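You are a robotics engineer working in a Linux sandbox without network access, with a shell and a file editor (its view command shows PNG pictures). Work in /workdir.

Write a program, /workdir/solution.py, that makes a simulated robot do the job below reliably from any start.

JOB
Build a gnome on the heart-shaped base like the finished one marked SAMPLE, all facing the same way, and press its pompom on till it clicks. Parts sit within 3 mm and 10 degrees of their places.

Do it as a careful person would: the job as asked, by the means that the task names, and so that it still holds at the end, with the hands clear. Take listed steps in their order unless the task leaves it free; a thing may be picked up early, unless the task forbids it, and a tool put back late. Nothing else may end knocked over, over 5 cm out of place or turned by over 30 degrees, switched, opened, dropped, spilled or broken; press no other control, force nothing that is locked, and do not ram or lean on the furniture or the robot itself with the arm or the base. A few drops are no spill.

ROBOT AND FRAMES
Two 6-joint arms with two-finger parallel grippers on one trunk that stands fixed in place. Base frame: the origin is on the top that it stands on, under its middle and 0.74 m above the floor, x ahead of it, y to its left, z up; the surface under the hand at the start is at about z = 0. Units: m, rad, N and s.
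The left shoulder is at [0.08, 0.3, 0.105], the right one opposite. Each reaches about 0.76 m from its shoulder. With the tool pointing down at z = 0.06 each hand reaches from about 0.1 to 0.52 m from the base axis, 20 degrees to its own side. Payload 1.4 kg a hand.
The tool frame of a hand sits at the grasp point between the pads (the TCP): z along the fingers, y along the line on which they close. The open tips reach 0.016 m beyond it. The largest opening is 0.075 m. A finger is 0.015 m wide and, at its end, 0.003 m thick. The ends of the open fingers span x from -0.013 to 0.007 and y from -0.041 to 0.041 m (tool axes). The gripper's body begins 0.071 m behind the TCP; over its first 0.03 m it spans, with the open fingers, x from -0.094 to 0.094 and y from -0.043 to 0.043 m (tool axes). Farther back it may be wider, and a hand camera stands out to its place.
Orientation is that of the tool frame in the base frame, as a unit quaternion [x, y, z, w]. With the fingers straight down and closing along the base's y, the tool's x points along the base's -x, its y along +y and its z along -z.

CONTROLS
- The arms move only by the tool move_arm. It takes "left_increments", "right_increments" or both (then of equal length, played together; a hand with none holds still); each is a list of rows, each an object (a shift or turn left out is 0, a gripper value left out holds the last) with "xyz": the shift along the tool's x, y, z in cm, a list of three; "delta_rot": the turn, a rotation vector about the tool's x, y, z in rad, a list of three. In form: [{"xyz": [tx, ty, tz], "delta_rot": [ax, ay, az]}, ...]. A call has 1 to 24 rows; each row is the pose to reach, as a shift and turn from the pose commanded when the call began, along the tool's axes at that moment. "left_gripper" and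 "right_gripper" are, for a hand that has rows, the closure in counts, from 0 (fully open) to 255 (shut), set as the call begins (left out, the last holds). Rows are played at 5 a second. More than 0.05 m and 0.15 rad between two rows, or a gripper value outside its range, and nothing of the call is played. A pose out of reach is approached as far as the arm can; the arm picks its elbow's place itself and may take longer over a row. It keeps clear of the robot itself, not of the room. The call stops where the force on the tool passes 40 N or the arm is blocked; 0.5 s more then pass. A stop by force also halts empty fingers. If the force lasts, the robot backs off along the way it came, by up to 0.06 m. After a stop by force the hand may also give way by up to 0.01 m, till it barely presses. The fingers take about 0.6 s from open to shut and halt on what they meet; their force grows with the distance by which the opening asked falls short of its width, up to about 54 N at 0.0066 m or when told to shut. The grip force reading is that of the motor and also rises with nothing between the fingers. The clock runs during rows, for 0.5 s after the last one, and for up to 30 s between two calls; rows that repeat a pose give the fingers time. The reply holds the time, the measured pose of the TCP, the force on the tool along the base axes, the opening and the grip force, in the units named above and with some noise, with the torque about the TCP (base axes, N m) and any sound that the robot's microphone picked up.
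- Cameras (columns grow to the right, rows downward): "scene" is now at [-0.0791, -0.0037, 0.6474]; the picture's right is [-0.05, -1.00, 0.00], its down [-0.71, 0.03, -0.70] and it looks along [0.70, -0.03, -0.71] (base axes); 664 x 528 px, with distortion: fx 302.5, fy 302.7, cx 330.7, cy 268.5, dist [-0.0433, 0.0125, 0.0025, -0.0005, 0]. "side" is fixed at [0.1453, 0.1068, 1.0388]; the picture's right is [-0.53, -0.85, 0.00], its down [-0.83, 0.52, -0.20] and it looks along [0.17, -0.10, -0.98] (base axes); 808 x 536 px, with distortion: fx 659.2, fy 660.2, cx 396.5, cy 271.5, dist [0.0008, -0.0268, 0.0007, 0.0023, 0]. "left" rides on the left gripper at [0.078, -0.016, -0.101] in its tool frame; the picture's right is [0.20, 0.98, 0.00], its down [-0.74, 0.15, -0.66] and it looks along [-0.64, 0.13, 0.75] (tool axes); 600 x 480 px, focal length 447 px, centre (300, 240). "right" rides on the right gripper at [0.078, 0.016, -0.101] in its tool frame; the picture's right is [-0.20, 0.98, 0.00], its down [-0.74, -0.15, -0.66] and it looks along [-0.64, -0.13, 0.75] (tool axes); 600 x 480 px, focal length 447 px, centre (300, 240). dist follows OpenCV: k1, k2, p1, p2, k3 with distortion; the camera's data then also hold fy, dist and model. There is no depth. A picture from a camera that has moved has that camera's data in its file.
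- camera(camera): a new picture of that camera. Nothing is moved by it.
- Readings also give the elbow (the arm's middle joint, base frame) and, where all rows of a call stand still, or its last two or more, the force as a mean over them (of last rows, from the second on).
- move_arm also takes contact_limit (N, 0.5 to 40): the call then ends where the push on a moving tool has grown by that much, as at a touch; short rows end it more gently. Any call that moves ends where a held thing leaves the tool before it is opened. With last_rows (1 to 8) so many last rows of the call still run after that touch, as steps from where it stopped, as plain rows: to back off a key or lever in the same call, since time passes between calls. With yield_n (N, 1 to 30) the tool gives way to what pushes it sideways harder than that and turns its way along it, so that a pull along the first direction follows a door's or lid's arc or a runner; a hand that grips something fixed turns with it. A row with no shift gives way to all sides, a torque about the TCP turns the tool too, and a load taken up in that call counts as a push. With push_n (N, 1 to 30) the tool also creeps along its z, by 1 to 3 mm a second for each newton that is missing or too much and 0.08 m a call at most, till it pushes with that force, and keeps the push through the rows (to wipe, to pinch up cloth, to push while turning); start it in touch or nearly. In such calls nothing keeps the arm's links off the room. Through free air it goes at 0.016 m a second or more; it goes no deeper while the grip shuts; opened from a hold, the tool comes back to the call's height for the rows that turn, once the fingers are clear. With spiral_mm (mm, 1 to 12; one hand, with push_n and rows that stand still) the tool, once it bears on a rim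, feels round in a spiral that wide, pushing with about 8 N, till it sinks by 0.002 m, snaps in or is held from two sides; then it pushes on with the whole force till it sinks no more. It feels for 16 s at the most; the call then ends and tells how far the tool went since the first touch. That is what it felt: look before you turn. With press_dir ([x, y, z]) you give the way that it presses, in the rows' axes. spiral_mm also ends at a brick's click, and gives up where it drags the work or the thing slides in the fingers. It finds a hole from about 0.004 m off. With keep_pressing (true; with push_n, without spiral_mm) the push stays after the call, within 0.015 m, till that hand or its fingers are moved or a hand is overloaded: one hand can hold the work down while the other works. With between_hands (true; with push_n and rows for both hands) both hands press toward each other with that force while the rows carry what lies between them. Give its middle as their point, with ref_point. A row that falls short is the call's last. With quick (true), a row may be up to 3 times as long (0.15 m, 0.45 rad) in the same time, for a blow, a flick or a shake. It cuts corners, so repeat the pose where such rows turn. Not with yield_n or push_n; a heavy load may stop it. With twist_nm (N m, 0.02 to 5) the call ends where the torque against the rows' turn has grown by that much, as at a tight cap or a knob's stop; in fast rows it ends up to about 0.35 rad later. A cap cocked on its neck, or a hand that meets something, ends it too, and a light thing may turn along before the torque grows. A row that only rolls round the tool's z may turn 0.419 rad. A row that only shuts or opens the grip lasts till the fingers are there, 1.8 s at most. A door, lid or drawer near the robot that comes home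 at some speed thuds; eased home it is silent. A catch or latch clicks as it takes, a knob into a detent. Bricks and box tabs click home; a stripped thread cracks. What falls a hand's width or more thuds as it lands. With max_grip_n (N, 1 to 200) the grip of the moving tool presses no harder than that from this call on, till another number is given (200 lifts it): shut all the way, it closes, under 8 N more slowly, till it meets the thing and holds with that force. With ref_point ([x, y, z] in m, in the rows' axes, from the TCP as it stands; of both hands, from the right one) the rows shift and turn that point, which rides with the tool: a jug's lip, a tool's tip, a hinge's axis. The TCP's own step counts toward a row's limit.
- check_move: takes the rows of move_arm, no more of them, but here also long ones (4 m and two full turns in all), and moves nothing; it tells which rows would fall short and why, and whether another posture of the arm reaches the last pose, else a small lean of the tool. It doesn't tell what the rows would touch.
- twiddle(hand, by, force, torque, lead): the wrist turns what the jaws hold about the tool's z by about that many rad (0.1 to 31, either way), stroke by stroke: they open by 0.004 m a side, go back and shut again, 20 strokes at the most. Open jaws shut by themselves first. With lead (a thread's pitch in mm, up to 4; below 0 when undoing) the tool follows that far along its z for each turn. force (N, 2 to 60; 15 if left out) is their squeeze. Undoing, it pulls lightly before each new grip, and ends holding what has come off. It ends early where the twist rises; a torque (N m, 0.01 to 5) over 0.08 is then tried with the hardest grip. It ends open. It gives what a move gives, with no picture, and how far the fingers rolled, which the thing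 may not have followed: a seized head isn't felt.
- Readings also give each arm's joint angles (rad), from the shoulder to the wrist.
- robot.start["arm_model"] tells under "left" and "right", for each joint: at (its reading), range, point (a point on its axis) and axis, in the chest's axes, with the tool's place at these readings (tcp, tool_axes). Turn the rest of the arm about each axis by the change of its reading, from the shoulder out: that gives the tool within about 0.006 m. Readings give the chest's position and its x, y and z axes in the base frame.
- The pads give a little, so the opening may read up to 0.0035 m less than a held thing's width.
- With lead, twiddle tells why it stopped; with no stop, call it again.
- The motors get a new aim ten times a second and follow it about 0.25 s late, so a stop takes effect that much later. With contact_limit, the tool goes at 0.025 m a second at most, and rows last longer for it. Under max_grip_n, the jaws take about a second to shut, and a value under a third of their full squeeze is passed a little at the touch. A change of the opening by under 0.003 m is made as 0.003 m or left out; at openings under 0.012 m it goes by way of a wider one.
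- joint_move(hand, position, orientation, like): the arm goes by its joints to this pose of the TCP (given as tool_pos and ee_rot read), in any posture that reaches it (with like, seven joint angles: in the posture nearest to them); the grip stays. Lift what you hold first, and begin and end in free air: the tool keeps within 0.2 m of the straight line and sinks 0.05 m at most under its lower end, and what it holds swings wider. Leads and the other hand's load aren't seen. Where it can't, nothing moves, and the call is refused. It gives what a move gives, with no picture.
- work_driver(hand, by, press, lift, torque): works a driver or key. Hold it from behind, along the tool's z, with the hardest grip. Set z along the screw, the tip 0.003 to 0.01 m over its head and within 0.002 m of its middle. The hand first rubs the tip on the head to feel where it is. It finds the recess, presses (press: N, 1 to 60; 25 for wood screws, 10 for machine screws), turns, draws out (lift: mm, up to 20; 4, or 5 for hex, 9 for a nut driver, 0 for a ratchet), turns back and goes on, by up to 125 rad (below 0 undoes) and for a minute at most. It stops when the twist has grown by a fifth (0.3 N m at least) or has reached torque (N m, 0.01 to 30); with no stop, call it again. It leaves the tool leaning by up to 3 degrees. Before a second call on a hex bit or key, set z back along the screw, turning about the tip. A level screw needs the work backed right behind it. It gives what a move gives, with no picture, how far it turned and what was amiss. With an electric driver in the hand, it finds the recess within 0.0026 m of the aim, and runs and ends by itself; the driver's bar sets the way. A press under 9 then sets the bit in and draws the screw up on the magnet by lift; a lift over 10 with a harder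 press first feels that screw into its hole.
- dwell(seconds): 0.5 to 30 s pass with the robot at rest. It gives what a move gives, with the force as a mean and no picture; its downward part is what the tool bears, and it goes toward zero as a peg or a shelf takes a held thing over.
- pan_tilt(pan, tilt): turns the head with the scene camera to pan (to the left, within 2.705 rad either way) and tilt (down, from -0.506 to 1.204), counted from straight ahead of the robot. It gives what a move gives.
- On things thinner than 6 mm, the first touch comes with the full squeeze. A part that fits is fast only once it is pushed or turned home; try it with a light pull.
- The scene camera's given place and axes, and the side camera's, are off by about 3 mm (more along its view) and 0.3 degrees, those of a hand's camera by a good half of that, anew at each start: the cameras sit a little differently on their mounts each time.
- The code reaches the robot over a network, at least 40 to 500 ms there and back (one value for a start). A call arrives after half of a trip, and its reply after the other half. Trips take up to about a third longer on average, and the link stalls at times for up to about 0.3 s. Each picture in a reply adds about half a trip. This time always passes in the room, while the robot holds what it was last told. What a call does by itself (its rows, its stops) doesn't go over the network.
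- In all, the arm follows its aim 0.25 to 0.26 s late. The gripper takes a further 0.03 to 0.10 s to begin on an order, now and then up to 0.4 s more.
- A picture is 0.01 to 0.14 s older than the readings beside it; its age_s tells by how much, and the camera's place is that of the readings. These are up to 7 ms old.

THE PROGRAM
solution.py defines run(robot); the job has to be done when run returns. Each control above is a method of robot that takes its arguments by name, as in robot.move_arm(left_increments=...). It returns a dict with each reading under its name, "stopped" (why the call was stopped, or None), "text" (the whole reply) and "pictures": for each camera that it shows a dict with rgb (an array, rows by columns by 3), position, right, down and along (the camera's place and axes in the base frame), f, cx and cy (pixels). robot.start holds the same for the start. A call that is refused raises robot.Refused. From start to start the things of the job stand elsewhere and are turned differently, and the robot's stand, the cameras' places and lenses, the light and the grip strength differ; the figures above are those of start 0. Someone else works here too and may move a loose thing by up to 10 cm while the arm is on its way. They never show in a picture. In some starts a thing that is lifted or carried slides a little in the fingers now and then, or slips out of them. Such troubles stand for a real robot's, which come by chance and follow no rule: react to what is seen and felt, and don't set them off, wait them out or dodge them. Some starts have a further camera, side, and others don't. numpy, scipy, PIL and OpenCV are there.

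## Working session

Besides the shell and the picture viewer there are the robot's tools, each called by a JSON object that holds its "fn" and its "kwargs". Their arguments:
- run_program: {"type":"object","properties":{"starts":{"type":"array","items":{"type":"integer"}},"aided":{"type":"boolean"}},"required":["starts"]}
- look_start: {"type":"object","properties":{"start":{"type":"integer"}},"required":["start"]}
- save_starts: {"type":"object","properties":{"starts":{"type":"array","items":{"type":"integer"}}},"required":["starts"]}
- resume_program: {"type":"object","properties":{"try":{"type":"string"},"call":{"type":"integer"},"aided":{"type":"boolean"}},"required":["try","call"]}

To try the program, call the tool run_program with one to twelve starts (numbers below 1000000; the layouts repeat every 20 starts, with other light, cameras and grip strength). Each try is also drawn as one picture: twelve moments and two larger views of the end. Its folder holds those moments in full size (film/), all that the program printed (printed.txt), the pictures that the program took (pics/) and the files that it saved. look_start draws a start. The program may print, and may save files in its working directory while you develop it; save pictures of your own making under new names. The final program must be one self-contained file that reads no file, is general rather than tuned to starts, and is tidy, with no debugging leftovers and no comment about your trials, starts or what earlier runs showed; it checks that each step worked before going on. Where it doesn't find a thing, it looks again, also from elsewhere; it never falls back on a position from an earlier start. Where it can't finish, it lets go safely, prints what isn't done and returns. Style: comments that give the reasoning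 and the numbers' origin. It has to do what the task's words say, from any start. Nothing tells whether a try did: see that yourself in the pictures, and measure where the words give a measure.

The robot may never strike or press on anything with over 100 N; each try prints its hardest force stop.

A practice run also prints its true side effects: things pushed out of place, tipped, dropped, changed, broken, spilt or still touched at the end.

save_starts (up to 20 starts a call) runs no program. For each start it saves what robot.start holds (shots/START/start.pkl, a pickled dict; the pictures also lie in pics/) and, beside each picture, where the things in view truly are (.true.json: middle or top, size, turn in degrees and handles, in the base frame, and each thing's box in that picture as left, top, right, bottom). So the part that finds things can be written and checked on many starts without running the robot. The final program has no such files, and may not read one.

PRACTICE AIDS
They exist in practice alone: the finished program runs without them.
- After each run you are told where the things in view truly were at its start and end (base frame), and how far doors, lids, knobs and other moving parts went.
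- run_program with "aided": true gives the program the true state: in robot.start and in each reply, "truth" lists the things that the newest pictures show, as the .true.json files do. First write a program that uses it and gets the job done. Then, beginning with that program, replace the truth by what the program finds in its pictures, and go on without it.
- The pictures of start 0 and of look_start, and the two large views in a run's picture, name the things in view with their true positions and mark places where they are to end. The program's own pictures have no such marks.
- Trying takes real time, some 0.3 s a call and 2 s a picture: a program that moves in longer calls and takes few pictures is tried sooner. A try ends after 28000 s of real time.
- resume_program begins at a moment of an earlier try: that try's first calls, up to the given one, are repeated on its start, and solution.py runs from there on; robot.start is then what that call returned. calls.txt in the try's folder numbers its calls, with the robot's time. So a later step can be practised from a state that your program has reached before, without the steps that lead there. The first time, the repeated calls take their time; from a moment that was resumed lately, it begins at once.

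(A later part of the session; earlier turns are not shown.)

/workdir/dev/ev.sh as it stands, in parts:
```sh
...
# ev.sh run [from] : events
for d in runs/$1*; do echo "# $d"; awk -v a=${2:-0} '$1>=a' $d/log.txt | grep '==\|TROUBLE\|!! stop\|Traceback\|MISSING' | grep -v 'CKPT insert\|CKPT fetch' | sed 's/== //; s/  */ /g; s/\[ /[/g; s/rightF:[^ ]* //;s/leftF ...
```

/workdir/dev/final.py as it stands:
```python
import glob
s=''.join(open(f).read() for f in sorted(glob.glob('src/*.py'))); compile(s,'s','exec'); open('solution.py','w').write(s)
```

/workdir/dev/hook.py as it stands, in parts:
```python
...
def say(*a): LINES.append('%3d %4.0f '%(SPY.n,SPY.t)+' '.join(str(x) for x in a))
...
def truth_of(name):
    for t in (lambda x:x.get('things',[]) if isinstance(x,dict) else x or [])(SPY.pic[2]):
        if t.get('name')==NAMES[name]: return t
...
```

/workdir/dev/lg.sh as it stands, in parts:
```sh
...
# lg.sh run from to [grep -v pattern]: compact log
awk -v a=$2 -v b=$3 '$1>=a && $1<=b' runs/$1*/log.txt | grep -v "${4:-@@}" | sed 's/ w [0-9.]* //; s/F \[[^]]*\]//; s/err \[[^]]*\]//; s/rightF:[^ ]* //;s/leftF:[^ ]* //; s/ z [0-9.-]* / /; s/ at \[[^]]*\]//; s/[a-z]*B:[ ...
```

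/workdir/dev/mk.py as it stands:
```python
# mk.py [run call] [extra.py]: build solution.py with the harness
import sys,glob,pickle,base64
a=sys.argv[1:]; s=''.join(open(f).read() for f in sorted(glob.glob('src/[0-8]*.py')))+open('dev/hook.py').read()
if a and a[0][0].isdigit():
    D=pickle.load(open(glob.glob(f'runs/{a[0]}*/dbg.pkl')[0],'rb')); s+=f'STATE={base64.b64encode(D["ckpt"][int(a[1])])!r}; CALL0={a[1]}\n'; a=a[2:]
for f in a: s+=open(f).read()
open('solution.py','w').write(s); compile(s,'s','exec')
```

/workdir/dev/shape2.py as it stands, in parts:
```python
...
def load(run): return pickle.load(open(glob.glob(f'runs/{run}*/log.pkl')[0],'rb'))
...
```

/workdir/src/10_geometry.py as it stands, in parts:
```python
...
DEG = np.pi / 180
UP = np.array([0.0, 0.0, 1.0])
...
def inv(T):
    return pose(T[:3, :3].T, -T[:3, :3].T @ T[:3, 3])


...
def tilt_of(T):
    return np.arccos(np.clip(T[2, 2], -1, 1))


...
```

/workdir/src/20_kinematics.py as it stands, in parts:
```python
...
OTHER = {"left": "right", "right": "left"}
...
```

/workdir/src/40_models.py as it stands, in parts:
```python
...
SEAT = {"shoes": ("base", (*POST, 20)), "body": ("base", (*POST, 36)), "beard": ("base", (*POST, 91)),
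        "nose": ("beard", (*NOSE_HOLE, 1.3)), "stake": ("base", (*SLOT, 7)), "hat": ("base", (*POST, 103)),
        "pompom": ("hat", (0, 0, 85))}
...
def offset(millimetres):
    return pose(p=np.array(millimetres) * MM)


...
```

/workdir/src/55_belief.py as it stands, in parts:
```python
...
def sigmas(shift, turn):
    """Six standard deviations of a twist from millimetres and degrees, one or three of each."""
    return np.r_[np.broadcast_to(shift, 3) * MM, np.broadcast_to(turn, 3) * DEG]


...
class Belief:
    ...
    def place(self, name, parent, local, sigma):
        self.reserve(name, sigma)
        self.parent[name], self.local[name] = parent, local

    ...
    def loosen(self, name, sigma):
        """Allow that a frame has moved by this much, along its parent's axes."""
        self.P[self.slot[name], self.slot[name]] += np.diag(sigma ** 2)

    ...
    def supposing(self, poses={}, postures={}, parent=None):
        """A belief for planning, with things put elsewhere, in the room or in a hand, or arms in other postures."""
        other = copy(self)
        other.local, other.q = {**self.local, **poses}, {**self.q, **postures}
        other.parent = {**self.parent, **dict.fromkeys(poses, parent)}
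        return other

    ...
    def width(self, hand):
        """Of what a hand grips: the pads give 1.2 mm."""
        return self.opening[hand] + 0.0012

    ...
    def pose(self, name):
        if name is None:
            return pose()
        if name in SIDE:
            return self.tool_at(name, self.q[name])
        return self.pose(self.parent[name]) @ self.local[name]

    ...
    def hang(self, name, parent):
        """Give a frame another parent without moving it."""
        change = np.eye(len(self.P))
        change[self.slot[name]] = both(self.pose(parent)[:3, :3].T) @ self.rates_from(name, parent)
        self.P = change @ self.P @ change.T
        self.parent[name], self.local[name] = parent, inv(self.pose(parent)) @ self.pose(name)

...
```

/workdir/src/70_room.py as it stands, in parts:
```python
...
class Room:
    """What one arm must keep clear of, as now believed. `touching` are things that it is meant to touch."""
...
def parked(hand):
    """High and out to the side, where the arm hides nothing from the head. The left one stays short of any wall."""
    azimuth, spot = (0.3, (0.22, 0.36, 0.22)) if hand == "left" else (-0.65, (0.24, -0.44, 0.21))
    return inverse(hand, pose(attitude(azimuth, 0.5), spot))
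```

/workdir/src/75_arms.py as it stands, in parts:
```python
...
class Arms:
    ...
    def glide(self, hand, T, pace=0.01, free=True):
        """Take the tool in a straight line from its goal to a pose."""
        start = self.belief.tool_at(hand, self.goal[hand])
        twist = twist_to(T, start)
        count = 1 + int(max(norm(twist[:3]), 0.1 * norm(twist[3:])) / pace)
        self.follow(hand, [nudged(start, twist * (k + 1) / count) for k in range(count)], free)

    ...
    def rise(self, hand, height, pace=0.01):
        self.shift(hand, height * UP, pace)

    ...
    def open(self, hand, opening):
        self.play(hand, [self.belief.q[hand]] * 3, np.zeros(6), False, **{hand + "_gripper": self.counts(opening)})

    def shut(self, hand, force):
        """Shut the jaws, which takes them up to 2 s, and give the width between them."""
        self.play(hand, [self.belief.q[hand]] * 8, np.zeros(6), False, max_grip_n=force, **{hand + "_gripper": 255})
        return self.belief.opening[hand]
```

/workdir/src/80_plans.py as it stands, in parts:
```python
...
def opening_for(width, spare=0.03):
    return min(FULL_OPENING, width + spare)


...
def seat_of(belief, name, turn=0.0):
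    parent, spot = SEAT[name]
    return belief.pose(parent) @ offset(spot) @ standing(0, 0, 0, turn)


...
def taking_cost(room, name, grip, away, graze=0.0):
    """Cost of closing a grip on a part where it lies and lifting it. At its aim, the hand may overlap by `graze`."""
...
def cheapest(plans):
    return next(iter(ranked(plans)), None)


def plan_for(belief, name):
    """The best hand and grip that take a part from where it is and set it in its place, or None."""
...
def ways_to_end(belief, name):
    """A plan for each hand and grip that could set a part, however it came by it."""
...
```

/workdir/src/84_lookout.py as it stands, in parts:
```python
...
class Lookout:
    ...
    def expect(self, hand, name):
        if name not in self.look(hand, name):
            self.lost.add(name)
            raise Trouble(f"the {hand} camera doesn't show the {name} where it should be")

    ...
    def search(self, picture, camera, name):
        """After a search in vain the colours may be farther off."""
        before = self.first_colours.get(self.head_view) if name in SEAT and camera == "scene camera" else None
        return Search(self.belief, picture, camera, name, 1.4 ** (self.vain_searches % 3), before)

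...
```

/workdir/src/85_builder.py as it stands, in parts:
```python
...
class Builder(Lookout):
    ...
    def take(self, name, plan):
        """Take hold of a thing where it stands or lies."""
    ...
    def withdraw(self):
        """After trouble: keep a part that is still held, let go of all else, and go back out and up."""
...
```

```bash
cd /workdir && for d in runs/049_*; do echo "# $d"; n=$(grep -n '== set stake' $d/log.txt | head -1 | cut -d: -f1); sed -n "$((n-9)),$((n))p" $d/log.txt | sed 's/rightF:[^ ]* //;s/leftF:[^ ]* //; s/[a-z]*B:[^ ]* //g; s/sample:[^ ]* //; s/\(shoes\|body\|beard\|nose\|hat\|pompom\):[^ ]* //g; s/  */ /g; s/\[ /[/g; s/ at \[[^]]*\]//' | cut -c1-190; done | head -70; python3 - <<'E'
import pickle
D=pickle.load(open('/workdir/runs/049_start60/dbg.pkl','rb'))
t=D['looks'][-1]['truth']; print(type(t)); 
for x in (t.get('things') if isinstance(t,dict) else t): 
    if 'stake' in x['name'] or 'base' in x['name']: print(x)
E
```

```text
# runs/049_start37
260 514 look r stake:0.81/232/0 base:0.89/109/3 [stake xy [0.4 -0.6] z 9.2 (entry-3.8) rot [-1.2 -0.5 0.6]]
261 514 look l base:0.86/126/0 stake:0.78/164/0 [stake xy [0.4 -0.6] z 9.1 (entry-3.9) rot [-1.2 -0.5 0.6]]
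262 517 move r 2 err [-0.8 -0.6 0.9] F [4.3, 3.1, 2.6] w 52.6 [stake xy [0.6 -0.7] z 0.8 (entry-12.2) rot [0.1 0.0 0.4]]
263 517 look r stake:0.81/224/1 base:0.87/99/1 [stake xy [0.3 -1.2] z 0.4 (entry-12.6) rot [0.0 0.0 0.4]]
264 517 look l base:0.85/127/1 stake:0.79/147/1 [stake xy [0.4 -1.1] z 0.3 (entry-12.7) rot [0.0 -0.0 0.3]]
265 520 move r ...... err [-0.7 0.2 -0.2] F [-0.7, 1.0, 0.1] w 74.7 
266 522 move r 3 err [-0.4 0.2 1.1] F [-2.3, -2.2, -1.5] w 74.7 
267 522 look r stake:0.79/240/1 base:0.90/88/3 
268 522 look l base:0.88/126/0 stake:0.79/212/2 
268 522 == set stake
# runs/049_start41
220 420 look r stake:0.77/228/4 base:0.84/109/0 [stake xy [0.5 -2.0] z 7.3 (entry-5.7) rot [-2.1 -0.7 0.2]]
221 420 look l base:0.86/110/1 stake:0.80/148/10 [stake xy [0.6 -1.7] z 7.1 (entry-5.9) rot [-2.0 -0.7 0.1]]
222 423 move r 2 err [-0.7 -0.8 0.8] F [1.6, 2.1, 1.1] w 52.7 [stake xy [0.3 -0.8] z 0.8 (entry-12.2) rot [0.1 0.0 -0.1]]
223 423 look r stake:0.80/218/2 base:0.84/107/0 [stake xy [0.2 -1.0] z 0.6 (entry-12.4) rot [0.1 0.0 -0.1]]
224 423 look l base:0.85/110/1 stake:0.82/135/1 [stake xy [0.2 -0.9] z 0.5 (entry-12.5) rot [0.1 0.0 -0.2]]
225 426 move r ...... err [-0.3 -0.2 -0.1] F [0.1, 0.1, 0.0] w 74.7 
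226 428 move r 4 err [-0.2 -1.2 -0.9] F [-1.4, 0.5, -2.2] w 74.7 
227 428 look r stake:0.78/240/1 base:0.80/101/3 
228 428 look l base:0.82/109/0 stake:0.79/215/3 
228 428 == set stake
# runs/049_start50
271 455 look r stake:0.76/233/1 base:0.90/109/3 [stake xy [0.6 -1.1] z 7.0 (entry-6.0) rot [-2.0 -1.5 0.7]]
272 455 look l base:0.83/116/0 stake:0.79/178/2 [stake xy [0.6 -1.0] z 6.9 (entry-6.1) rot [-1.9 -1.5 0.7]]
273 457 move r 2 err [-0.4 -0.1 0.6] F [1.1, 1.3, 2.3] w 52.7 [stake xy [-0.3 -1.1] z 0.6 (entry-12.4) rot [-0.2 -0.2 0.2]]
274 457 look r stake:0.76/223/1 base:0.87/97/1 [stake xy [0.2 -1.2] z 0.5 (entry-12.5) rot [-0.2 -0.3 0.2]]
275 457 look l base:0.84/114/1 stake:0.78/167/1 [stake xy [0.2 -1.1] z 0.4 (entry-12.6) rot [-0.2 -0.3 0.2]]
276 459 move r ...... err [0.0 0.3 -0.4] F [-0.6, -0.8, -0.6] w 74.7 
277 461 move r 4 err [-0.7 -0.6 -0.5] F [1.0, -0.1, -1.1] w 74.7 
278 461 look r stake:0.76/245/2 base:0.89/89/0 
279 461 look l base:0.84/112/0 stake:0.79/216/2 
279 461 == set stake
# runs/049_start55
254 451 look r stake:0.80/227/0 base:0.89/107/1 [stake xy [0.7 -0.4] z 8.2 (entry-4.8) rot [-1.4 -1.6 0.3]]
255 451 look l base:0.80/120/1 stake:0.82/163/0 [stake xy [0.7 -0.5] z 8.2 (entry-4.8) rot [-1.4 -1.6 0.3]]
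256 454 move r 2 err [-0.0 -0.3 0.5] F [2.6, 2.5, 0.5] w 52.6 [stake xy [-0.3 -0.6] z 0.4 (entry-12.6) rot [0.1 -0.0 0.0]]
257 454 look r stake:0.80/217/0 base:0.88/99/1 [stake xy [0.2 -0.5] z 0.5 (entry-12.5) rot [0.1 -0.1 0.1]]
258 454 look l base:0.83/117/1 stake:0.82/150/0 [stake xy [0.2 -0.5] z 0.5 (entry-12.5) rot [0.1 -0.1 0.0]]
259 456 move r ...... err [-0.4 0.4 -0.1] F [0.7, 0.7, -0.1] w 74.8 
260 458 move r 4 err [0.7 0.4 -0.3] F [0.2, -0.9, -1.9] w 74.8 
261 458 look r stake:0.77/247/10!0.4 base:0.82/96/1 
262 458 look l base:0.81/113/0 stake:0.83/206/3 
262 458 == set stake
# runs/049_start56
372 813 look r stake:0.72/230/2 base:0.89/98/0 [stake xy [0.3 -1.8] z 6.9 (entry-6.1) rot [-2.1 -0.5 0.5]]
373 813 look l base:0.89/164/1 stake:0.85/132/5 [stake xy [0.2 -1.7] z 6.8 (entry-6.2) rot [-2.0 -0.5 0.5]]
374 816 move r 2 err [-0.0 -0.5 0.5] F [6.0, 1.5, 1.7] w 52.5 [stake xy [0.1 -0.6] z 0.5 (entry-12.5) rot [-0.3 -0.0 0.0]]
375 816 look r stake:0.75/222/1 base:0.88/92/1 [stake xy [0.2 -0.8] z 0.4 (entry-12.6) rot [-0.2 -0.0 0.1]]
376 816 look l base:0.90/163/1 stake:0.87/137/1 [stake xy [0.1 -0.7] z 0.4 (entry-12.6) rot [-0.2 -0.0 0.0]]
377 819 move r ...... err [-0.5 -0.3 -0.3] F [-2.6, -0.8, -0.8] w 74.5 
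378 821 move r 3 err [-0.2 -0.4 0.6] F [-4.1, -0.7, -1.2] w 74.5 
379 821 look r stake:0.68/241/0 base:0.86/92/0 
380 821 look l base:0.88/165/2 stake:0.86/143/1 
380 821 == set stake
# runs/049_start60
356 655 look r stake:0.79/235/0 base:0.82/112/2 [stake xy [0.4 -0.7] z 8.0 (entry-5.0) rot [-1.4 -0.6 0.9]]
357 655 look l base:0.91/162/0 stake:0.85/117/3 [stake xy [0.4 -0.6] z 7.8 (entry-5.2) rot [-1.5 -0.5 0.8]]
358 658 move r 2 err [0.6 0.4 0.8] F [2.8, 1.4, 1.7] w 52.8 [stake xy [0.4 0.8] z 0.7 (entry-12.3) rot [-0.3 -0.0 -0.0]]
359 658 look r stake:0.78/226/0 base:0.84/109/1 [stake xy [0.3 0.5] z 0.4 (entry-12.6) rot [-0.3 0.0 -0.1]]
360 658 look l base:0.92/161/0 stake:0.79/121/1 [stake xy [0.3 0.4] z 0.5 (entry-12.5) rot [-0.3 0.0 -0.1]]
361 660 move r ...... err [-0.2 -0.2 -0.0] F [-0.1, 0.2, 0.3] w 74.8 
362 662 move r 4 err [0.1 -0.5 0.1] F [-2.3, -1.2, -1.3] w 74.8 
363 662 look r stake:0.68/233/10!0.4 base:0.78/86/2 
364 662 look l base:0.92/160/1 stake:0.82/148/1 
364 662 == set stake
# runs/049_start61
236 372 look r stake:0.82/232/1 base:0.87/110/1 [stake xy [0.7 -1.2] z 8.6 (entry-4.4) rot [-1.7 -0.8 0.0]]
237 372 look l base:0.86/135/0 stake:0.76/145/1 [stake xy [0.7 -1.1] z 8.5 (entry-4.5) rot [-1.7 -0.8 0.0]]
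238 374 move r 2 err [0.2 0.1 1.4] F [2.7, 1.6, -1.0] w 52.6 [stake xy [0.2 0.2] z 1.4 (entry-11.6) rot [0.0 -0.2 0.0]]
<class 'list'>
{'name': 'gnome base', 'centre': [0.353, -0.104, 0.064], 'size': [0.17, 0.154, 0.128], 'yaw': -105.0, 'tilt': 0, 'foot_top_z': [0.0, 0.128]}
{'name': 'heart stake', 'centre': [0.365, -0.161, 0.058], 'size': [0.054, 0.005, 0.102], 'yaw': -105.0, 'tilt': 4, 'foot_top_z': [0.007, 0.109]}
```

```bash
cd /workdir && cat > dev/t66.py <<'E'
import pickle,glob,sys,re
import numpy as np
np.set_printoptions(precision=1,suppress=True,floatmode='fixed')
from scipy.spatial.transform import Rotation as Ro
def tr(l,n):
    t=l['truth'] or []
    for x in (t.get('things',[]) if isinstance(t,dict) else t):
        if x['name']==n: return x
def bel(l):
    P=l['poses']
    if 'stake' not in P: return None
    T=np.linalg.inv(P['base'])@P['stake']; foot=T[:3,3]*1e3-[52,32,7]; top=(T@[0,0,.089,1])[:3]*1e3-[52,32,96]
    return 'foot y %+.1f z %+.1f grip y %+.1f lean %+.1f'%(foot[1],foot[2],top[1],np.degrees(np.arcsin(T[1,2])))
def true(l):
    s,b=tr(l,'heart stake'),tr(l,'gnome base')
    if not s: return '-'
    if not b: return 't%d'%s['tilt']
    a=np.radians(b['yaw']); d=np.array(s['centre'][:2])-b['centre'][:2]; v=(-np.sin(a)*d[0]+np.cos(a)*d[1])*1e3-30.2
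    return 't%d(%+.0f)'%(s['tilt'],v)
for pat in sys.argv[1:]:
  for d in sorted(glob.glob(f'runs/{pat}*')):
    try: log=open(d+'/log.txt').read(); D=pickle.load(open(d+'/dbg.pkl','rb'))
    except Exception as e: continue
    m=re.search(r'^ *(\d+) +\d+ == set stake',log,re.M)
    if not m: continue
    n=int(m.group(1)); L=[l for l in D['looks'] if l['cam']!='scene']
    i=max(k for k,l in enumerate(L) if l['n']<=n)
    seq=[true(l) for l in L[i-3:]]; seq=[s for s in seq if s!='-']
    ts=[s.split('(')[0] for s in seq]; ts=[t for k,t in enumerate(ts) if k==0 or ts[k-1]!=t]
    print(d[5:].replace('start',''),'|held',bel(L[i-2]),true(L[i-2]),'|after',bel(L[i])[-9:],true(L[i]),'|end',bel(L[-1])[-9:],' '.join(ts))
E
python3 dev/t66.py 049 046 050 039
```

```text
049_37 |held foot y -1.1 z +0.3 grip y -1.2 lean -0.0 t1(-1) |after lean -0.3 t1(-1) |end lean -0.4 t1 t0
049_41 |held foot y -0.9 z +0.5 grip y -1.0 lean -0.1 t1(-1) |after lean +0.2 t0(-0) |end lean +0.0 t1 t0
049_50 |held foot y -1.1 z +0.4 grip y -0.8 lean +0.2 t0(-1) |after lean -0.1 t1(-1) |end lean -0.6 t0 t1 t0
049_55 |held foot y -0.5 z +0.5 grip y -0.6 lean -0.1 t0(-1) |after lean +3.7 t4(+2) |end lean +3.5 t0 t4
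049_56 |held foot y -0.7 z +0.4 grip y -0.4 lean +0.2 t1(-1) |after lean +0.1 t0(-1) |end lean -0.1 t1 t0
049_60 |held foot y +0.4 z +0.5 grip y +0.9 lean +0.3 t0(+1) |after lean -3.5 t4(-3) |end lean -3.8 t0 t4
049_61 |held foot y +0.1 z +1.3 grip y +0.1 lean +0.0 t0(-0) |after lean +0.2 t0(-0) |end lean +0.0 t0
049_62 |held foot y -1.1 z +0.7 grip y -0.8 lean +0.2 t1(-1) |after lean -0.0 t0(+0) |end lean -0.1 t1 t0
049_63 |held foot y -0.2 z +1.5 grip y -0.3 lean -0.1 t0(-1) |after lean +0.2 t0(+0) |end lean -0.0 t0
049_64 |held foot y -1.3 z +0.3 grip y -1.1 lean +0.2 t1(-1) |after lean -0.2 t1(-1) |end lean -0.2 t1 t0
049_65 |held foot y -2.1 z +0.3 grip y -1.7 lean +0.3 t1(-2) |after lean -0.7 t1(-2) |end lean -3.7 t1 t4
049_66 |held foot y -0.6 z +0.3 grip y -0.3 lean +0.2 t0(+0) |after lean -0.0 t0(+0) |end lean -0.3 t0
046_49 |held foot y +0.0 z +0.9 grip y +0.0 lean -0.0 t0(+0) |after lean +0.2 t1(+0) |end lean -0.3 t0 t1 t0
046_51 |held foot y -1.3 z +0.4 grip y -1.1 lean +0.1 t0(-1) |after lean -0.3 t1(-1) |end lean -0.2 t0 t1 t0
046_52 |held foot y +0.0 z +0.6 grip y -0.2 lean -0.2 t0(-0) |after lean -0.3 t1(-1) |end lean -0.5 t0 t1 t0 t1 t0 t1 t0 t1
046_53 |held foot y -1.5 z +0.8 grip y -1.7 lean -0.1 t1(-2) |after lean -3.2 t4(-4) |end lean -3.7 t1 t4
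046_54 |held foot y -1.0 z +0.7 grip y -1.8 lean -0.5 t1(-2) |after lean +0.2 t0(-0) |end lean -0.2 t1 t0
046_56 |held foot y +0.1 z +2.1 grip y +0.2 lean +0.1 t0(+1) |after lean +0.2 t0(+1) |end lean +0.0 t0
046_57 |held foot y -1.1 z +0.4 grip y -1.1 lean +0.0 t1(-1) |after lean -0.3 t0(-1) |end lean -0.4 t1 t0
046_58 |held foot y -1.3 z +0.6 grip y -1.5 lean -0.1 t1(-2) |after lean +0.1 t0(-2) |end lean +0.0 t1 t0
046_59 |held foot y -0.3 z +1.1 grip y -0.9 lean -0.4 t0(-0) |after lean -3.5 t4(-3) |end lean -3.8 t0 t4
050_67 |held foot y -0.9 z +0.1 grip y -1.1 lean -0.1 t1(-1) |after lean -0.2 t0(-1) |end lean -0.4 t1 t0
050_68 |held foot y -0.2 z +0.5 grip y -0.6 lean -0.3 t0(-1) |after lean -3.2 t4(-4) |end lean -3.9 t0 t4
050_70 |held foot y -0.1 z +0.5 grip y +0.2 lean +0.2 t0(+1) |after lean +0.1 t0(+1) |end lean -0.1 t0
050_71 |held foot y -0.4 z +0.8 grip y -0.3 lean +0.1 t0(+0) |after lean +0.3 t0(+0) |end lean -0.0 t0
039_32 |held foot y -0.6 z +0.4 grip y -0.9 lean -0.2 t1(-1) |after lean -0.4 t1(-1) |end lean +2.0 t1 t0 t2
039_33 |held foot y -1.3 z +0.6 grip y -1.7 lean -0.2 t1(-2) |after lean -0.2 t1(-1) |end lean -0.3 t1 t0
039_34 |held foot y -0.4 z +0.5 grip y -1.1 lean -0.5 t1(-2) |after lean -0.6 t2(-3) |end lean -2.1 t1 t2 t3
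039_35 |held foot y +0.2 z +0.6 grip y +0.4 lean +0.2 t0(+1) |after lean +0.2 t0(+1) |end lean +0.1 t0
039_36 |held foot y -0.2 z +0.9 grip y -0.1 lean +0.0 t0(+0) |after lean +0.1 t0(+0) |end lean -0.0 t0
039_38 |held foot y -0.5 z +1.0 grip y -0.2 lean +0.2 t0(-1) |after lean -0.1 t0(-1) |end lean -0.2 t0
039_39 |held foot y -1.0 z +0.5 grip y -0.7 lean +0.2 t0(-1) |after lean +0.0 t0(-1) |end lean -0.2 t0
```

```bash
cd /workdir && sed -n '/def place/,/def hang/p;/def loosen/,/def /p;/def see(/,$p' src/55_belief.py | head -130; grep -n 'CKPT insert stake\|CKPT fetch stake\|CKPT fetch hat\|== END' runs/049_start{55,60,65}/log.txt; cat dev/s_drop.py
```

```text
    def place(self, name, parent, local, sigma):
        self.reserve(name, sigma)
        self.parent[name], self.local[name] = parent, local

    def remove(self, name):
        if name in self.local:
            self.last_known[name] = self.pose(name)
            del self.local[name]
        self.spins.pop(name, None)
        self.parent[name] = None

    def suspect(self, name):
        """Doubt a part's spin. To begin with, those that leave it as upright as it now seems are a little likelier."""
        self.spins[name] = np.array([3 * spin[2, 2] for spin in SPINS[name]])

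    def respin(self, name, spin):
        del self.spins[name]
        self.local[name] = self.local[name] @ spin
        self.loosen(name, sigmas(1, 4))

    def loosen(self, name, sigma):
    def loosen(self, name, sigma):
        """Allow that a frame has moved by this much, along its parent's axes."""
        """Allow that a frame has moved by this much, along its parent's axes."""
        self.P[self.slot[name], self.slot[name]] += np.diag(sigma ** 2)
        self.P[self.slot[name], self.slot[name]] += np.diag(sigma ** 2)


    def fade(self, name, kept, sigma):
    def fade(self, name, kept, sigma):
        """Keep a share of what is known about errors that change by chance."""
        self.P[self.slot[name], :] *= kept
        self.P[:, self.slot[name]] *= kept
        self.terms[name] *= kept
        self.loosen(name, sigma * np.sqrt(1 - kept ** 2))

    def family(self, name):
        """A frame and all things that hang on it."""
        return [name] + [kin for child in self.things() if self.parent[child] == name for kin in self.family(child)]

    def supposing(self, poses={}, postures={}, parent=None):
        """A belief for planning, with things put elsewhere, in the room or in a hand, or arms in other postures."""
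        other = copy(self)
        other.local, other.q = {**self.local, **poses}, {**self.q, **postures}
        other.parent = {**self.parent, **dict.fromkeys(poses, parent)}
        return other

    def things(self):
        return [name for name in MODELS if name in self.local]

    def held(self, hand):
        return next((name for name in self.things() if self.parent[name] == hand), None)

    def width(self, hand):
        """Of what a hand grips: the pads give 1.2 mm."""
        return self.opening[hand] + 0.0012

    def root(self, name):
        """The hand that carries a frame, or None."""
        return name if name is None or name in SIDE else self.root(self.parent[name])

    def moved(self, hand, postures):
        """Take an arm's way to a new reading."""
        way = np.diff(np.vstack([self.q[hand], postures]), axis=0)
        # The first link trails its motor by the gear's backlash, which some 4 mrad take up.
        for step in way[:, 0]:
            self.slack[hand] = np.clip(self.slack[hand] - step / 0.002, -1, 1)
        length = norm(way, 1).sum()
        self.fade(hand + " wobble", np.exp(-length / 0.8) * (1 - min(0.15, length / 0.04)), self.WOBBLE)
        self.q[hand] = postures[-1]

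    def joint_rates(self, hand, q):
        return np.c_[np.eye(6), np.diag(weight_levers(hand, q))[:, 1:5], self.slack[hand] * np.eye(6)[0]]

    def foot_rates(self, hand, q):
        return carry(forward(hand, q)[:3, 3] - arm_foot(hand))

    def stray(self, hand, q):
        return self.foot_rates(hand, q) @ self.terms[hand + " foot"] + self.terms[hand + " wobble"]

    def tool_at(self, hand, q):
        """Where the tool truly is when the joints read q."""
        return nudged(forward(hand, q + self.joint_rates(hand, q) @ self.terms[hand]), self.stray(hand, q))

    def joints_for(self, hand, T, margin=None):
        """What the joints read when the tool truly is at T."""
        q = inverse(hand, T)
        for _ in range(2):
            true = inverse(hand, nudged(T, -self.stray(hand, q)), margin)
            if true is None:
                return None
            q = true - self.joint_rates(hand, q) @ self.terms[hand]
        within = margin is None or (np.all(q > JOINT_MIN + margin) and np.all(q < JOINT_MAX - margin))
        return q if within else None

    def pose(self, name):
        if name is None:
            return pose()
        if name in SIDE:
            return self.tool_at(name, self.q[name])
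        return self.pose(self.parent[name]) @ self.local[name]

    def joint_effects(self, hand, name):
        """The twist of a hand, or of what it holds, for a turn of each joint."""
        true = self.q[hand] + self.joint_rates(hand, self.q[hand]) @ self.terms[hand]
        return carry(self.pose(name)[:3, 3] - self.pose(hand)[:3, 3]) @ jacobian(hand, true)

    def rates(self, name):
        """How a frame's twist in the room depends on the errors."""
        J = np.zeros((6, len(self.P)))
        if name in SIDE:
            J[:, self.slot[name]] = jacobian(name, self.q[name]) @ self.joint_rates(name, self.q[name])
            J[:, self.slot[name + " foot"]] = self.foot_rates(name, self.q[name])
            J[:, self.slot[name + " wobble"]] = np.eye(6)
        elif name is not None:
            R = self.pose(self.parent[name])[:3, :3]
            J = carry(R @ self.local[name][:3, 3]) @ self.rates(self.parent[name])
            J[:, self.slot[name]] += both(R)
        return J

    def rates_from(self, name, other):
        """The same for a frame's twist as another frame sees it, still along the room's axes."""
        return self.rates(name) - carry(self.pose(name)[:3, 3] - self.pose(other)[:3, 3]) @ self.rates(other)

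    def doubt(self, name, other):
        H = self.rates_from(name, other)
        return H @ self.P @ H.T

    def sight(self, name, camera, T, sigma):
        """Put a thing where a camera shows it: it shares that camera's errors, besides its own `sigma`."""
runs/049_start55/log.txt:227:217  401 == CKPT fetch stake
runs/049_start55/log.txt:241:229  420 == CKPT insert stake
runs/049_start55/log.txt:276:262  458 == CKPT fetch hat
runs/049_start55/log.txt:360:339  588 == END None
runs/049_start60/log.txt:314:295  583 == CKPT fetch stake
runs/049_start60/log.txt:329:308  602 == CKPT insert stake
runs/049_start60/log.txt:387:364  662 == CKPT fetch hat
runs/049_start60/log.txt:481:453  795 == END None
runs/049_start65/log.txt:217:204  374 == CKPT fetch stake
runs/049_start65/log.txt:234:219  394 == CKPT insert stake
runs/049_start65/log.txt:257:240  417 == CKPT fetch hat
runs/049_start65/log.txt:338:313  528 == END None
# drops each named part once, somewhere on its way to the base
DROPS=globals().get('DROPS',list(SEAT)); _insert=Builder.insert
def insert(b,name,plan):
    if name not in DROPS: return _insert(b,name,plan)
    DROPS.remove(name); B,A_,hand=b.belief,b.arms,plan.hand; rng=np.random.default_rng(int(abs(B.q[hand][0]*1e6)))
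    goal=B.joints_for(hand,shifted(seat_of(B,name,plan.turn),(HANDLING[name].entry+HEADROOM)*UP)@inv(B.local[name])); A_.park(OTHER[hand]); rows=[]
    for q in Room(B,hand).route(goal,.008) or []: rows+=A_.eased(hand,rows[-1] if rows else B.q[hand],q)
    k=int(rng.uniform(.1,.75)*len(rows))
    if k: A_.play(hand,rows[:k])
    say('== DROP',name,np.round(B.pose(name)[:3,3]*1000)); A_.play(hand,rows[k:k+3] or [B.q[hand]],**{hand+'_gripper':0})
    raise Trouble('test drop')
Builder.insert=insert
```

```bash
cd /workdir && sed -n '/    def see(/,$p' src/55_belief.py; cat > dev/s_lean.py <<'E'
# regrip the seated stake again and again, letting go in different ways
def let_go(b,hand,style):
    A,B=b.arms,b.belief; w=B.width(hand); B.hang('stake','base')
    if style=='soft':
        A.shut(hand,3); A.open(hand,w+0.004)
    elif style=='step':
        A.open(hand,w+0.002)
    A.open(hand,opening_for(w)); A.rise(hand,0.03)
def script(b,tag,name,a):
    B,A=b.belief,b.arms; res=[]
    for k in range(18):
        style=('plain','soft','step')[k%3]
        try:
            plan=plan_for(B,'stake'); hand=plan.hand; t0=truth_of('stake')['tilt'] if SPY.pic else -1
            b.take('stake',plan); b.seated.discard('stake')
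            A.glide(hand,seat_of(B,'stake')@inv(B.local['stake']),0.003,free=False)
            g=(inv(seat_of(B,'stake'))@B.pose('stake')@[0,0,.089,1])[:3]*1000-[0,0,89]
            let_go(b,hand,style)
            B.place('stake','base',offset(SEAT['stake'][1]),sigmas((0.3,0.3,0.2),(3,0.5,2))); B.loosen('base',sigmas((1,1,0),(0,0,1))); b.seated.add('stake')
            b.expect(hand,'stake')
            say('== RESULT',style,'from',t0,'held',g,'seen %.1f'%(tilt_of(B.local['stake'])/DEG),'true',truth_of('stake')['tilt'])
        except Trouble: b.withdraw(); b.seated.add('stake')
    say('== END')
E
python3 dev/mk.py 049_start55 262 dev/s_lean.py; ls runs/049_start55
```

```text
    def see(self, picture, camera, name, moved_by=None):
        """Fit a frame's model to a picture and learn from it. Gives the merit of the fit: 0 if there is none.

        If it does not fit where it should be, it may have moved by the standard deviations `moved_by`.
        """
        eye, model, screens, family = self.pose(camera), self.model(name), self.screens(name), self.family(name)
        points = outline(picture, eye, model, self.pose(name), screens)[0]
        if len(points) < 8:
            return 0
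        key, bias = self.view_bias(name, camera, points, picture.f)
        H = self.rates_from(name, camera)
        H[:, self.slot[key]] = bias
        noise = 0.4 ** 2 * bias @ bias.T
        T, doubt, share = nudged(self.pose(name), bias @ self.terms[key]), H @ self.P @ H.T + noise, 0

        def guide(doubt):
            # A bare outline is easily mistaken; together with all that stands on the thing it is not.
            whole = [piece.moved(inv(self.pose(name)) @ self.pose(kin)) for kin in family for piece in MODELS[kin]]
            return Match(picture, eye, whole, T, doubt, self.screens(*family)).twist

        def fit(doubt):
            return Match(picture, eye, model, T, doubt, screens, guide if family[1:] else None)

        # Between a true fit's quality of 0.8 and chance's 0.3, one under 0.62 is doubted and one under 0.45 refused.
        match = fit(doubt)
        if match.in_view and moved_by is not None and (match.quality < 0.62 or match.surprise > 14):
            # The thing may have moved, or an arm between it and the camera, unless this picture has just placed that.
            arms = ({self.root(name)} ^ {self.root(camera)}) - picture.tied - {None}
            loose = {name: moved_by, **{hand + " wobble": self.JOLT for hand in arms}}
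            extra = sum(H[:, self.slot[key]] * sigma ** 2 @ H[:, self.slot[key]].T for key, sigma in loose.items())
            wider = fit(doubt + extra)
            to_beat = max(0.5, match.quality + (0.1 if match.surprise < 14 else -0.02))
            if wider.quality > to_beat and wider.surprise < 20:
                # No more is given up of what is known than the picture calls for.
                shares = (0, 0.04, 0.08, 0.16, 0.3, 0.6)
                share = next((s for s in shares if wider.solve(doubt + s ** 2 * extra)[1] < 8), 1)
                for key, sigma in loose.items():
                    self.loosen(key, share * sigma)
                match = wider
        if match.quality < 0.45 or match.surprise > 30:
            return 0
        self.absorb(H, match, noise)
        picture.tied |= {self.root(name)} ^ {self.root(camera)}
        return (match.quality - 0.3) * (1 - 0.3 * share) / 0.5

    def see_all(self, picture, camera, leeways, wanted):
        """Learn from all things near a camera, and give those that fit.

        What is fitted first corrects the camera, and so narrows the search for the rest.
        If they then fit badly, the first may have been mistaken, and another is tried as the first.
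        """
        eye, trials = self.pose(camera), []
        shown = {name: len(outline(picture, eye, self.model(name), self.pose(name), self.screens(name), 6)[0])
                 for name in leeways if norm(self.pose(name)[:3, 3] - eye[:3, 3]) < 0.45}
        weights = {name: np.sqrt(count) * (2 if name in wanted else 1)
                   for name, count in shown.items() if count > (3 if name in wanted else 15)}
        order = sorted(weights, key=lambda name: -weights[name])
        for first in order[:3]:
            trial, picture.tied = deepcopy(self), set()
            merits = {name: trial.see(picture, camera, name, leeways[name]) for name in sorted(order, key=first.__ne__)}
            score = sum(weights[name] * merits[name] for name in order) / sum(weights.values())
            trials.append((score - 0.03 * len(trials), trial, {name for name in order if merits[name]}))
            if score > 0.75:
                break
        _, trial, seen = max(trials, key=lambda trial: trial[0], default=(0, self, set()))
        self.__dict__ = trial.__dict__
        return seen


calls.txt
dbg.pkl
film
film.png
log.txt
pics
printed.txt
solution.py
```

{"fn": "resume_program", "kwargs": {"try": "049_start55", "call": 262, "aided": true}}

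```text
start 55: the program ran to its end; ended at 496 s after 18 calls; force stops 0; side effects: none; picture: runs/058_start55/film.png
truly, at the start (base frame, m): gnome base middle [0.26, -0.064, 0.064], turned -46.0 degrees; gnome shoe block middle [0.25, 0.267, 0.023], turned -98.0 degrees; gnome body middle [0.335, 0.165, 0.043], turned -98.0 degrees; gnome beard middle [0.347, 0.254, 0.052], turned -98.0 degrees; gnome nose middle [0.231, 0.179, 0.02], turned -98.0 degrees; gnome hat middle [0.32, -0.427, 0.075], turned -102.0 degrees; heart stake middle [0.36, -0.333, 0.054], turned -102.0 degrees; pink pompom middle [0.238, -0.333, 0.04], turned -102.0 degrees; beard board middle [0.291, 0.217, 0.041], turned -98.0 degrees; hat board middle [0.278, -0.362, 0.014], turned -102.0 degrees; sample gnome middle [0.562, -0.296, 0.121], turned -95.0 degrees
truly, at the end (base frame, m): gnome base middle [0.265, -0.061, 0.064], turned -94.0 degrees; gnome shoe block middle [0.271, -0.048, 0.028], turned -93.0 degrees; gnome body middle [0.284, -0.048, 0.064], turned -94.0 degrees; gnome beard middle [0.274, -0.047, 0.074], turned -95.0 degrees; gnome nose middle [0.251, -0.045, 0.105], turned -139.0 degrees; gnome hat middle [0.32, -0.427, 0.075], turned -102.0 degrees; heart stake middle [0.29, -0.115, 0.058], turned -94.0 degrees; pink pompom middle [0.238, -0.333, 0.04], turned -102.0 degrees; beard board middle [0.291, 0.216, 0.041], turned -98.0 degrees; hat board middle [0.278, -0.362, 0.014], turned -102.0 degrees; sample gnome middle [0.562, -0.296, 0.121], turned -95.0 degrees
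280  496 Traceback Traceback (most recent call last): | File "solution.py", line 2778, in run | script(BUILDER,*rest) | File "solution.py", line 2797, in script | plan=plan_for(B,'stake'); hand=plan.hand; t0=truth_of('stake')['tilt'] if SPY.pic else -1 | AttributeError: 'NoneType' object has no attribute 'hand' |
```

```bash
cd /workdir && python3 dev/final.py && md5sum solution.py && cat runs/058_start55/log.txt | sed 's/rightF:[^ ]* //;s/leftF:[^ ]* //; s/[a-z]*B:[^ ]* //g; s/sample:[^ ]* //; s/\(shoes\|body\|beard\|nose\|hat\|pompom\):[^ ]* //g; s/  */ /g; s/\[ /[/g' | cut -c1-200; cat src/70_room.py | sed -n 1,95p
```

```text
b432aaf6effc5ab908d923864ceabd60  solution.py
262 0 == take stake right cost 1.0 w 54 az 0 pitch 12 (world pitch 8) turn 0.0
263 464 move r 16 at [242 -442 214] err [1.1 -1.0 1.6] F [1.8, -0.4, 1.2] w 74.8 
265 474 move l 41 at [219 363 223] err [1.0 -1.2 0.8] F [2.0, -1.0, 1.6] w 74.5 
266 478 move r 14 at [229 -132 125] err [-1.0 -0.0 -1.2] F [0.2, -0.6, 0.4] w 74.8 
267 478 look r stake:0.76/253/3 base:0.86/82/1 
268 481 move r 7 at [299 -112 146] err [-0.5 -0.2 0.8] F [-2.9, -2.3, -1.5] w 74.8 
269 481 look r stake:0.73/241/2 base:0.81/90/1 
270 483 move r 3 at [299 -113 125] err [-0.0 -0.7 -0.5] F [1.8, 2.0, 1.4] w 74.8 
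271 483 look r stake:0.76/250/1 base:0.82/102/0 
272 485 move r 2 at [298 -113 111] err [-0.1 0.4 0.6] F [0.6, 0.5, 0.1] w 74.8 
273 485 look r stake:0.79/254/0 base:0.86/103/0 
274 488 move r .+.... at [298 -113 106] err [-0.0 -0.4 1.2] F [-1.3, -0.3, 0.3] w 74.8 
275 489 move r .+.... at [298 -113 105] err [0.0 -0.1 -0.7] F [-1.2, -1.3, -0.3] w 74.8 
276 491 move r ...... at [298 -113 105] err [-0.3 0.3 0.7] F [-2.1, -1.5, -0.1] w 52.6 
277 493 move r 3 at [293 -113 106] err [0.8 0.1 0.7] F [4.6, 2.7, 1.7] w 52.6 [stake xy [-0.2 0.3] z 0.6 (entry-12.4) rot [-0.4 0.1 0.1]]
278 494 move r ...... at [292 -113 106] err [-0.4 -1.1 -0.1] F [-2.9, -1.7, -1.5] w 74.8 
279 496 move r 4 at [293 -113 135] err [0.6 -1.2 -0.3] F [-0.9, -0.6, -2.0] w 74.8 
280 496 look r stake:0.77/241/0 base:0.86/89/0 
280 496 == RESULT plain from -1 held [-0.1 0.9 0.6] seen 0.2 true 0
280 496 Traceback Traceback (most recent call last): | File "solution.py", line 2778, in run | script(BUILDER,*rest) | File "solution.py", line 2797, in script | plan=plan_for(B,'stake'); hand=plan.ha
# ---------------------------------------------------------------- free room
# An arm is a cloud of spheres (x, y, z, radius). The fingers are exact; the rest is padded,
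# the more the farther it is from them, so that one least clearance serves for all of it.

@lru_cache(32)
def hand_spheres(hand, opening):
    spheres = []
    for z in (15.6, 12, 8, 4, 0, -5, -11, -18, -26, -36, -48):
        low, high, inner, outer = (np.interp(-z, -FINGER[:, 0], FINGER[:, k]) for k in range(1, 5))
        spheres += [(x, side * (opening / MM / 2 + y), z, 0.4 + max(0, -z) / 25) for side in (1, -1)
                    for y in (inner, outer) for x in np.linspace(low, high, 3 + int(max(0, -z) / 15))]
    spheres += [(x, y, -73, 16) for x in np.linspace(-85, 10, 8) for y in np.linspace(-54, 54, 9)]
    spheres += [(-44, 0, z, 40) for z in (-105, -135, -166)]
    # The camera, a cube of 26 mm, and its stalk.
    spheres += [(80, -16 * SIDE[hand], -106, 23)] + [(x, -16 * SIDE[hand], -108, 13) for x in (5, 25, 45)]
    return np.array(spheres) * MM


def link_spheres(hand, q):
    """Eleven for the wrist and forearm, then eight for the upper arm, the foot and its plate.

    Their sizes, and the mast's, are those within which check_move says that an arm would meet the robot.
    """
    _, (foot, shoulder, elbow, wrist, centre, _), axes = linkage(hand, q)
    # A motor stands out ahead of the wrist, and the forearm is cranked upward at the elbow.
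    ahead, along = SIDE[hand] * axes[4], unit(wrist - elbow)
    crank = elbow + 0.04 * along + 0.045 * np.cross(along, axes[1])
    points = np.vstack([centre + 0.062 * ahead, (centre + wrist) / 2 + 0.055 * ahead, np.linspace(centre, wrist, 3),
                        np.linspace(wrist, crank, 6)[1:], (crank + elbow) / 2, np.linspace(elbow, shoulder, 5)[1:],
                        foot + [[0, 0, 0.1], [0, 0, 0.05], [0, 0.07, 0], [0, -0.07, 0]]])
    return np.c_[points, np.array([42, 40, 42, 44, 50, 46, 50, 54, 58, 66, 74, 50, 50, 55, 54, 62, 62, 44, 44]) * MM]


def spheres_at(T, spheres):
    return np.c_[put(T, spheres[:, :3]), spheres[:, 3]]


def gap(spheres, others):
    apart = cdist(spheres[:, :3], others[:, :3]) - others[:, 3]
    return apart.min(1) - spheres[:, 3]


def surface(name):
    """Some points on a thing, as spheres."""
    points = np.vstack([piece.points[::len(piece.points) // 40 + 1] for piece in MODELS[name]
                        if isinstance(piece, Solid)])
    return np.c_[points, np.zeros(len(points))]


# The head's mast, which leans back from its foot.
MAST = np.array([[0, 0, 20, 70], [-15, 0, 80, 58]]
                + [[max(-70, 20 - 0.27 * z), 0, z, 48] for z in range(130, 700, 50)]) * MM
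# A wall may stand right behind the table, so nothing goes farther ahead than this.
FARTHEST = 0.67


class Room:
    """What one arm must keep clear of, as now believed. `touching` are things that it is meant to touch."""

    def __init__(self, belief, hand, opening=None, touching=(), loaded=True, other_q=None):
        self.belief, self.hand, other = belief, hand, OTHER[hand]
        self.own = self.cloud(hand, belief.opening[hand] if opening is None else opening, loaded)
        other_q = belief.q[other] if other_q is None else other_q
        self.other = np.vstack([spheres_at(belief.tool_at(other, other_q), self.cloud(other, belief.opening[other])),
                                link_spheres(other, other_q)])
        # The robot stops its arms short of each other by itself, so these keep 12 mm more.
        self.other = np.vstack([self.other + [0, 0, 0, 0.012], MAST])
        self.outposts = self.other[self.other[:, 3] > 0.03]
        # An arm may always leave the posture that it is in, and go to its parking place.
        self.barred = [q for whose, q in belief.barred
                       if whose == hand and min(abs(q - safe).max() for safe in (belief.q[hand], parked(hand))) > 0.1]
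        self.things = [(MODELS[name], inv(belief.pose(name))) for name in belief.things()
                       if belief.root(name) is None and name not in touching]

    def cloud(self, hand, opening, loaded=True):
        back = inv(self.belief.pose(hand))
        return np.vstack([hand_spheres(hand, round(opening, 3))]
                         + [spheres_at(back @ self.belief.pose(name), surface(name))
                            for name in self.belief.family(hand)[1:] if loaded])

    def clearance(self, postures):
        """The least distance to anything, for each posture."""
        hands = np.array([spheres_at(self.belief.tool_at(self.hand, q), self.own) for q in postures])
        links = np.array([link_spheres(self.hand, q) for q in postures])
        own_arm = np.array([gap(np.vstack([hand, link[:5]]), link[11:]).min() for hand, link in zip(hands, links)])
        for q in self.barred:
            own_arm[abs(np.array(postures) - q).max(1) < 0.08] = -0.01
        spheres = np.concatenate([hands, links[:, :11]], 1).reshape(-1, 4)
        points = spheres[:, :3]
        free = np.min([points[:, 2], FARTHEST - points[:, 0], self.belief.wall - points[:, 1]], 0)
        for model, back in self.things:
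            local = put(back, points)
            near = np.flatnonzero(norm(local[:, :2], 1) < 0.2)
            for piece in model:
                if isinstance(piece, Solid):
```

```bash
cd /workdir && cat > dev/s_lean.py <<'E'
# regrip the seated stake again and again, letting go in different ways
def let_go(b,hand,style):
    A,B=b.arms,b.belief; w=B.width(hand); B.hang('stake','base')
    if style=='soft':
        A.shut(hand,3); A.open(hand,w+0.004)
    A.open(hand,opening_for(w) if style=='plain' else w+0.011); A.rise(hand,0.03)
def replan(B):
    plans=[]
    for p in ways_to_end(B,'stake'):
        op=p.grip.width+0.011
        room=Room(B.supposing(postures={OTHER[p.hand]:parked(OTHER[p.hand])}),p.hand,op)
        plans.append(p._replace(cost=p.cost+taking_cost(room,'stake',p.grip,UP),opening=op,away=UP))
    return cheapest(plans)
def script(b,tag,name,a):
    B,A=b.belief,b.arms; res=[]
    for k in range(ROUNDS):
        style=STYLES[k%len(STYLES)]
        try:
            plan=replan(B); hand=plan.hand; t0=truth_of('stake')['tilt'] if SPY.pic else -1
            b.take('stake',plan); b.seated.discard('stake')
            A.glide(hand,seat_of(B,'stake')@inv(B.local['stake']),0.003,free=False)
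            g=(inv(seat_of(B,'stake'))@B.pose('stake')@[0,0,.089,1])[:3]*1000-[0,0,89]
            let_go(b,hand,style)
            B.place('stake','base',offset(SEAT['stake'][1]),sigmas((0.3,0.3,0.2),(3,0.5,2))); B.loosen('base',sigmas((1,1,0),(0,0,1))); b.seated.add('stake')
            b.expect(hand,'stake')
            say('== RESULT',style,'from',t0,'held',g,'seen %.1f'%(tilt_of(B.local['stake'])/DEG),'true',truth_of('stake')['tilt'])
        except Trouble: b.withdraw(); b.seated.add('stake')
    say('== END')
ROUNDS=24; STYLES=('plain','snug','soft')
E
python3 dev/mk.py 049_start55 262 dev/s_lean.py
```

```text
(no output)
```

{"fn": "resume_program", "kwargs": {"try": "049_start55", "call": 262, "aided": true}}

```text
start 55: the program ran to its end; ended at 991 s after 362 calls; force stops 0; side effects: none; picture: runs/059_start55/film.png
truly, at the start (base frame, m): gnome base middle [0.26, -0.064, 0.064], turned -46.0 degrees; gnome shoe block middle [0.25, 0.267, 0.023], turned -98.0 degrees; gnome body middle [0.335, 0.165, 0.043], turned -98.0 degrees; gnome beard middle [0.347, 0.254, 0.052], turned -98.0 degrees; gnome nose middle [0.231, 0.179, 0.02], turned -98.0 degrees; gnome hat middle [0.32, -0.427, 0.075], turned -102.0 degrees; heart stake middle [0.36, -0.333, 0.054], turned -102.0 degrees; pink pompom middle [0.238, -0.333, 0.04], turned -102.0 degrees; beard board middle [0.291, 0.217, 0.041], turned -98.0 degrees; hat board middle [0.278, -0.362, 0.014], turned -102.0 degrees; sample gnome middle [0.562, -0.296, 0.121], turned -95.0 degrees
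truly, at the end (base frame, m): gnome base middle [0.265, -0.061, 0.064], turned -94.0 degrees; gnome shoe block middle [0.271, -0.048, 0.028], turned -93.0 degrees; gnome body middle [0.284, -0.048, 0.064], turned -94.0 degrees; gnome beard middle [0.274, -0.047, 0.074], turned -95.0 degrees; gnome nose middle [0.251, -0.045, 0.105], turned -139.0 degrees; gnome hat middle [0.32, -0.427, 0.075], turned -102.0 degrees; heart stake middle [0.291, -0.115, 0.058], turned -95.0 degrees; pink pompom middle [0.238, -0.333, 0.04], turned -102.0 degrees; beard board middle [0.291, 0.216, 0.041], turned -98.0 degrees; hat board middle [0.278, -0.362, 0.014], turned -102.0 degrees; sample gnome middle [0.562, -0.296, 0.121], turned -95.0 degrees
624  990 == END
```

```bash
cd /workdir && grep 'RESULT\|TROUBLE\|Traceback' runs/059_start55/log.txt | sed 's/== RESULT//; s/  */ /g' | sort -k3,3 -s | cut -c1-150; python3 dev/final.py
```

```text
279 496 plain from -1 held [0.7 1.0 0.7] seen 0.5 true 0
323 561 plain from 0 held [0.5 0.1 0.1] seen 0.6 true 1
368 624 plain from 0 held [-0.1 0.3 0.1] seen 1.0 true 1
412 686 plain from 0 held [-0.1 0.3 0.5] seen 0.6 true 0
458 752 plain from 0 held [ 0.1 0.8 -0.1] seen 0.3 true 0
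502 814 plain from 0 held [0.0 0.2 0.3] seen 0.8 true 0
549 886 plain from 0 held [-0.0 0.0 0.1] seen 0.5 true 1
594 948 plain from 0 held [-0.7 -0.4 0.3] seen 0.2 true 0
293 516 snug from 0 held [0.6 0.3 0.2] seen 0.2 true 0
338 581 snug from 1 held [-0.2 0.0 0.6] seen 0.6 true 0
382 643 snug from 1 held [0.9 0.3 0.0] seen 0.9 true 1
426 705 snug from 0 held [-0.5 0.0 0.2] seen 0.4 true 0
472 772 snug from 0 held [ 0.2 0.7 -0.1] seen 0.5 true 0
517 836 snug from 0 held [-0.5 -0.1 0.3] seen 3.9 true 4
563 905 snug from 1 held [0.2 0.3 0.1] seen 0.3 true 0
608 967 snug from 0 held [0.4 0.6 0.3] seen 0.2 true 0
309 540 soft from 0 held [-0.2 -0.5 0.2] seen 0.2 true 0
354 605 soft from 0 held [0.0 0.2 0.1] seen 0.3 true 0
398 666 soft from 1 held [0.6 0.2 1.0] seen 0.4 true 0
444 730 soft from 0 held [0.5 0.5 0.3] seen 0.3 true 0
488 795 soft from 0 held [-0.4 -0.2 0.1] seen 0.3 true 0
533 860 soft from 4 held [ 0.5 0.4 -0.1] seen 0.1 true 0
580 930 soft from 0 held [0.2 0.6 0.1] seen 0.3 true 0
624 990 soft from 0 held [0.2 0.3 0.4] seen 0.4 true 0
```

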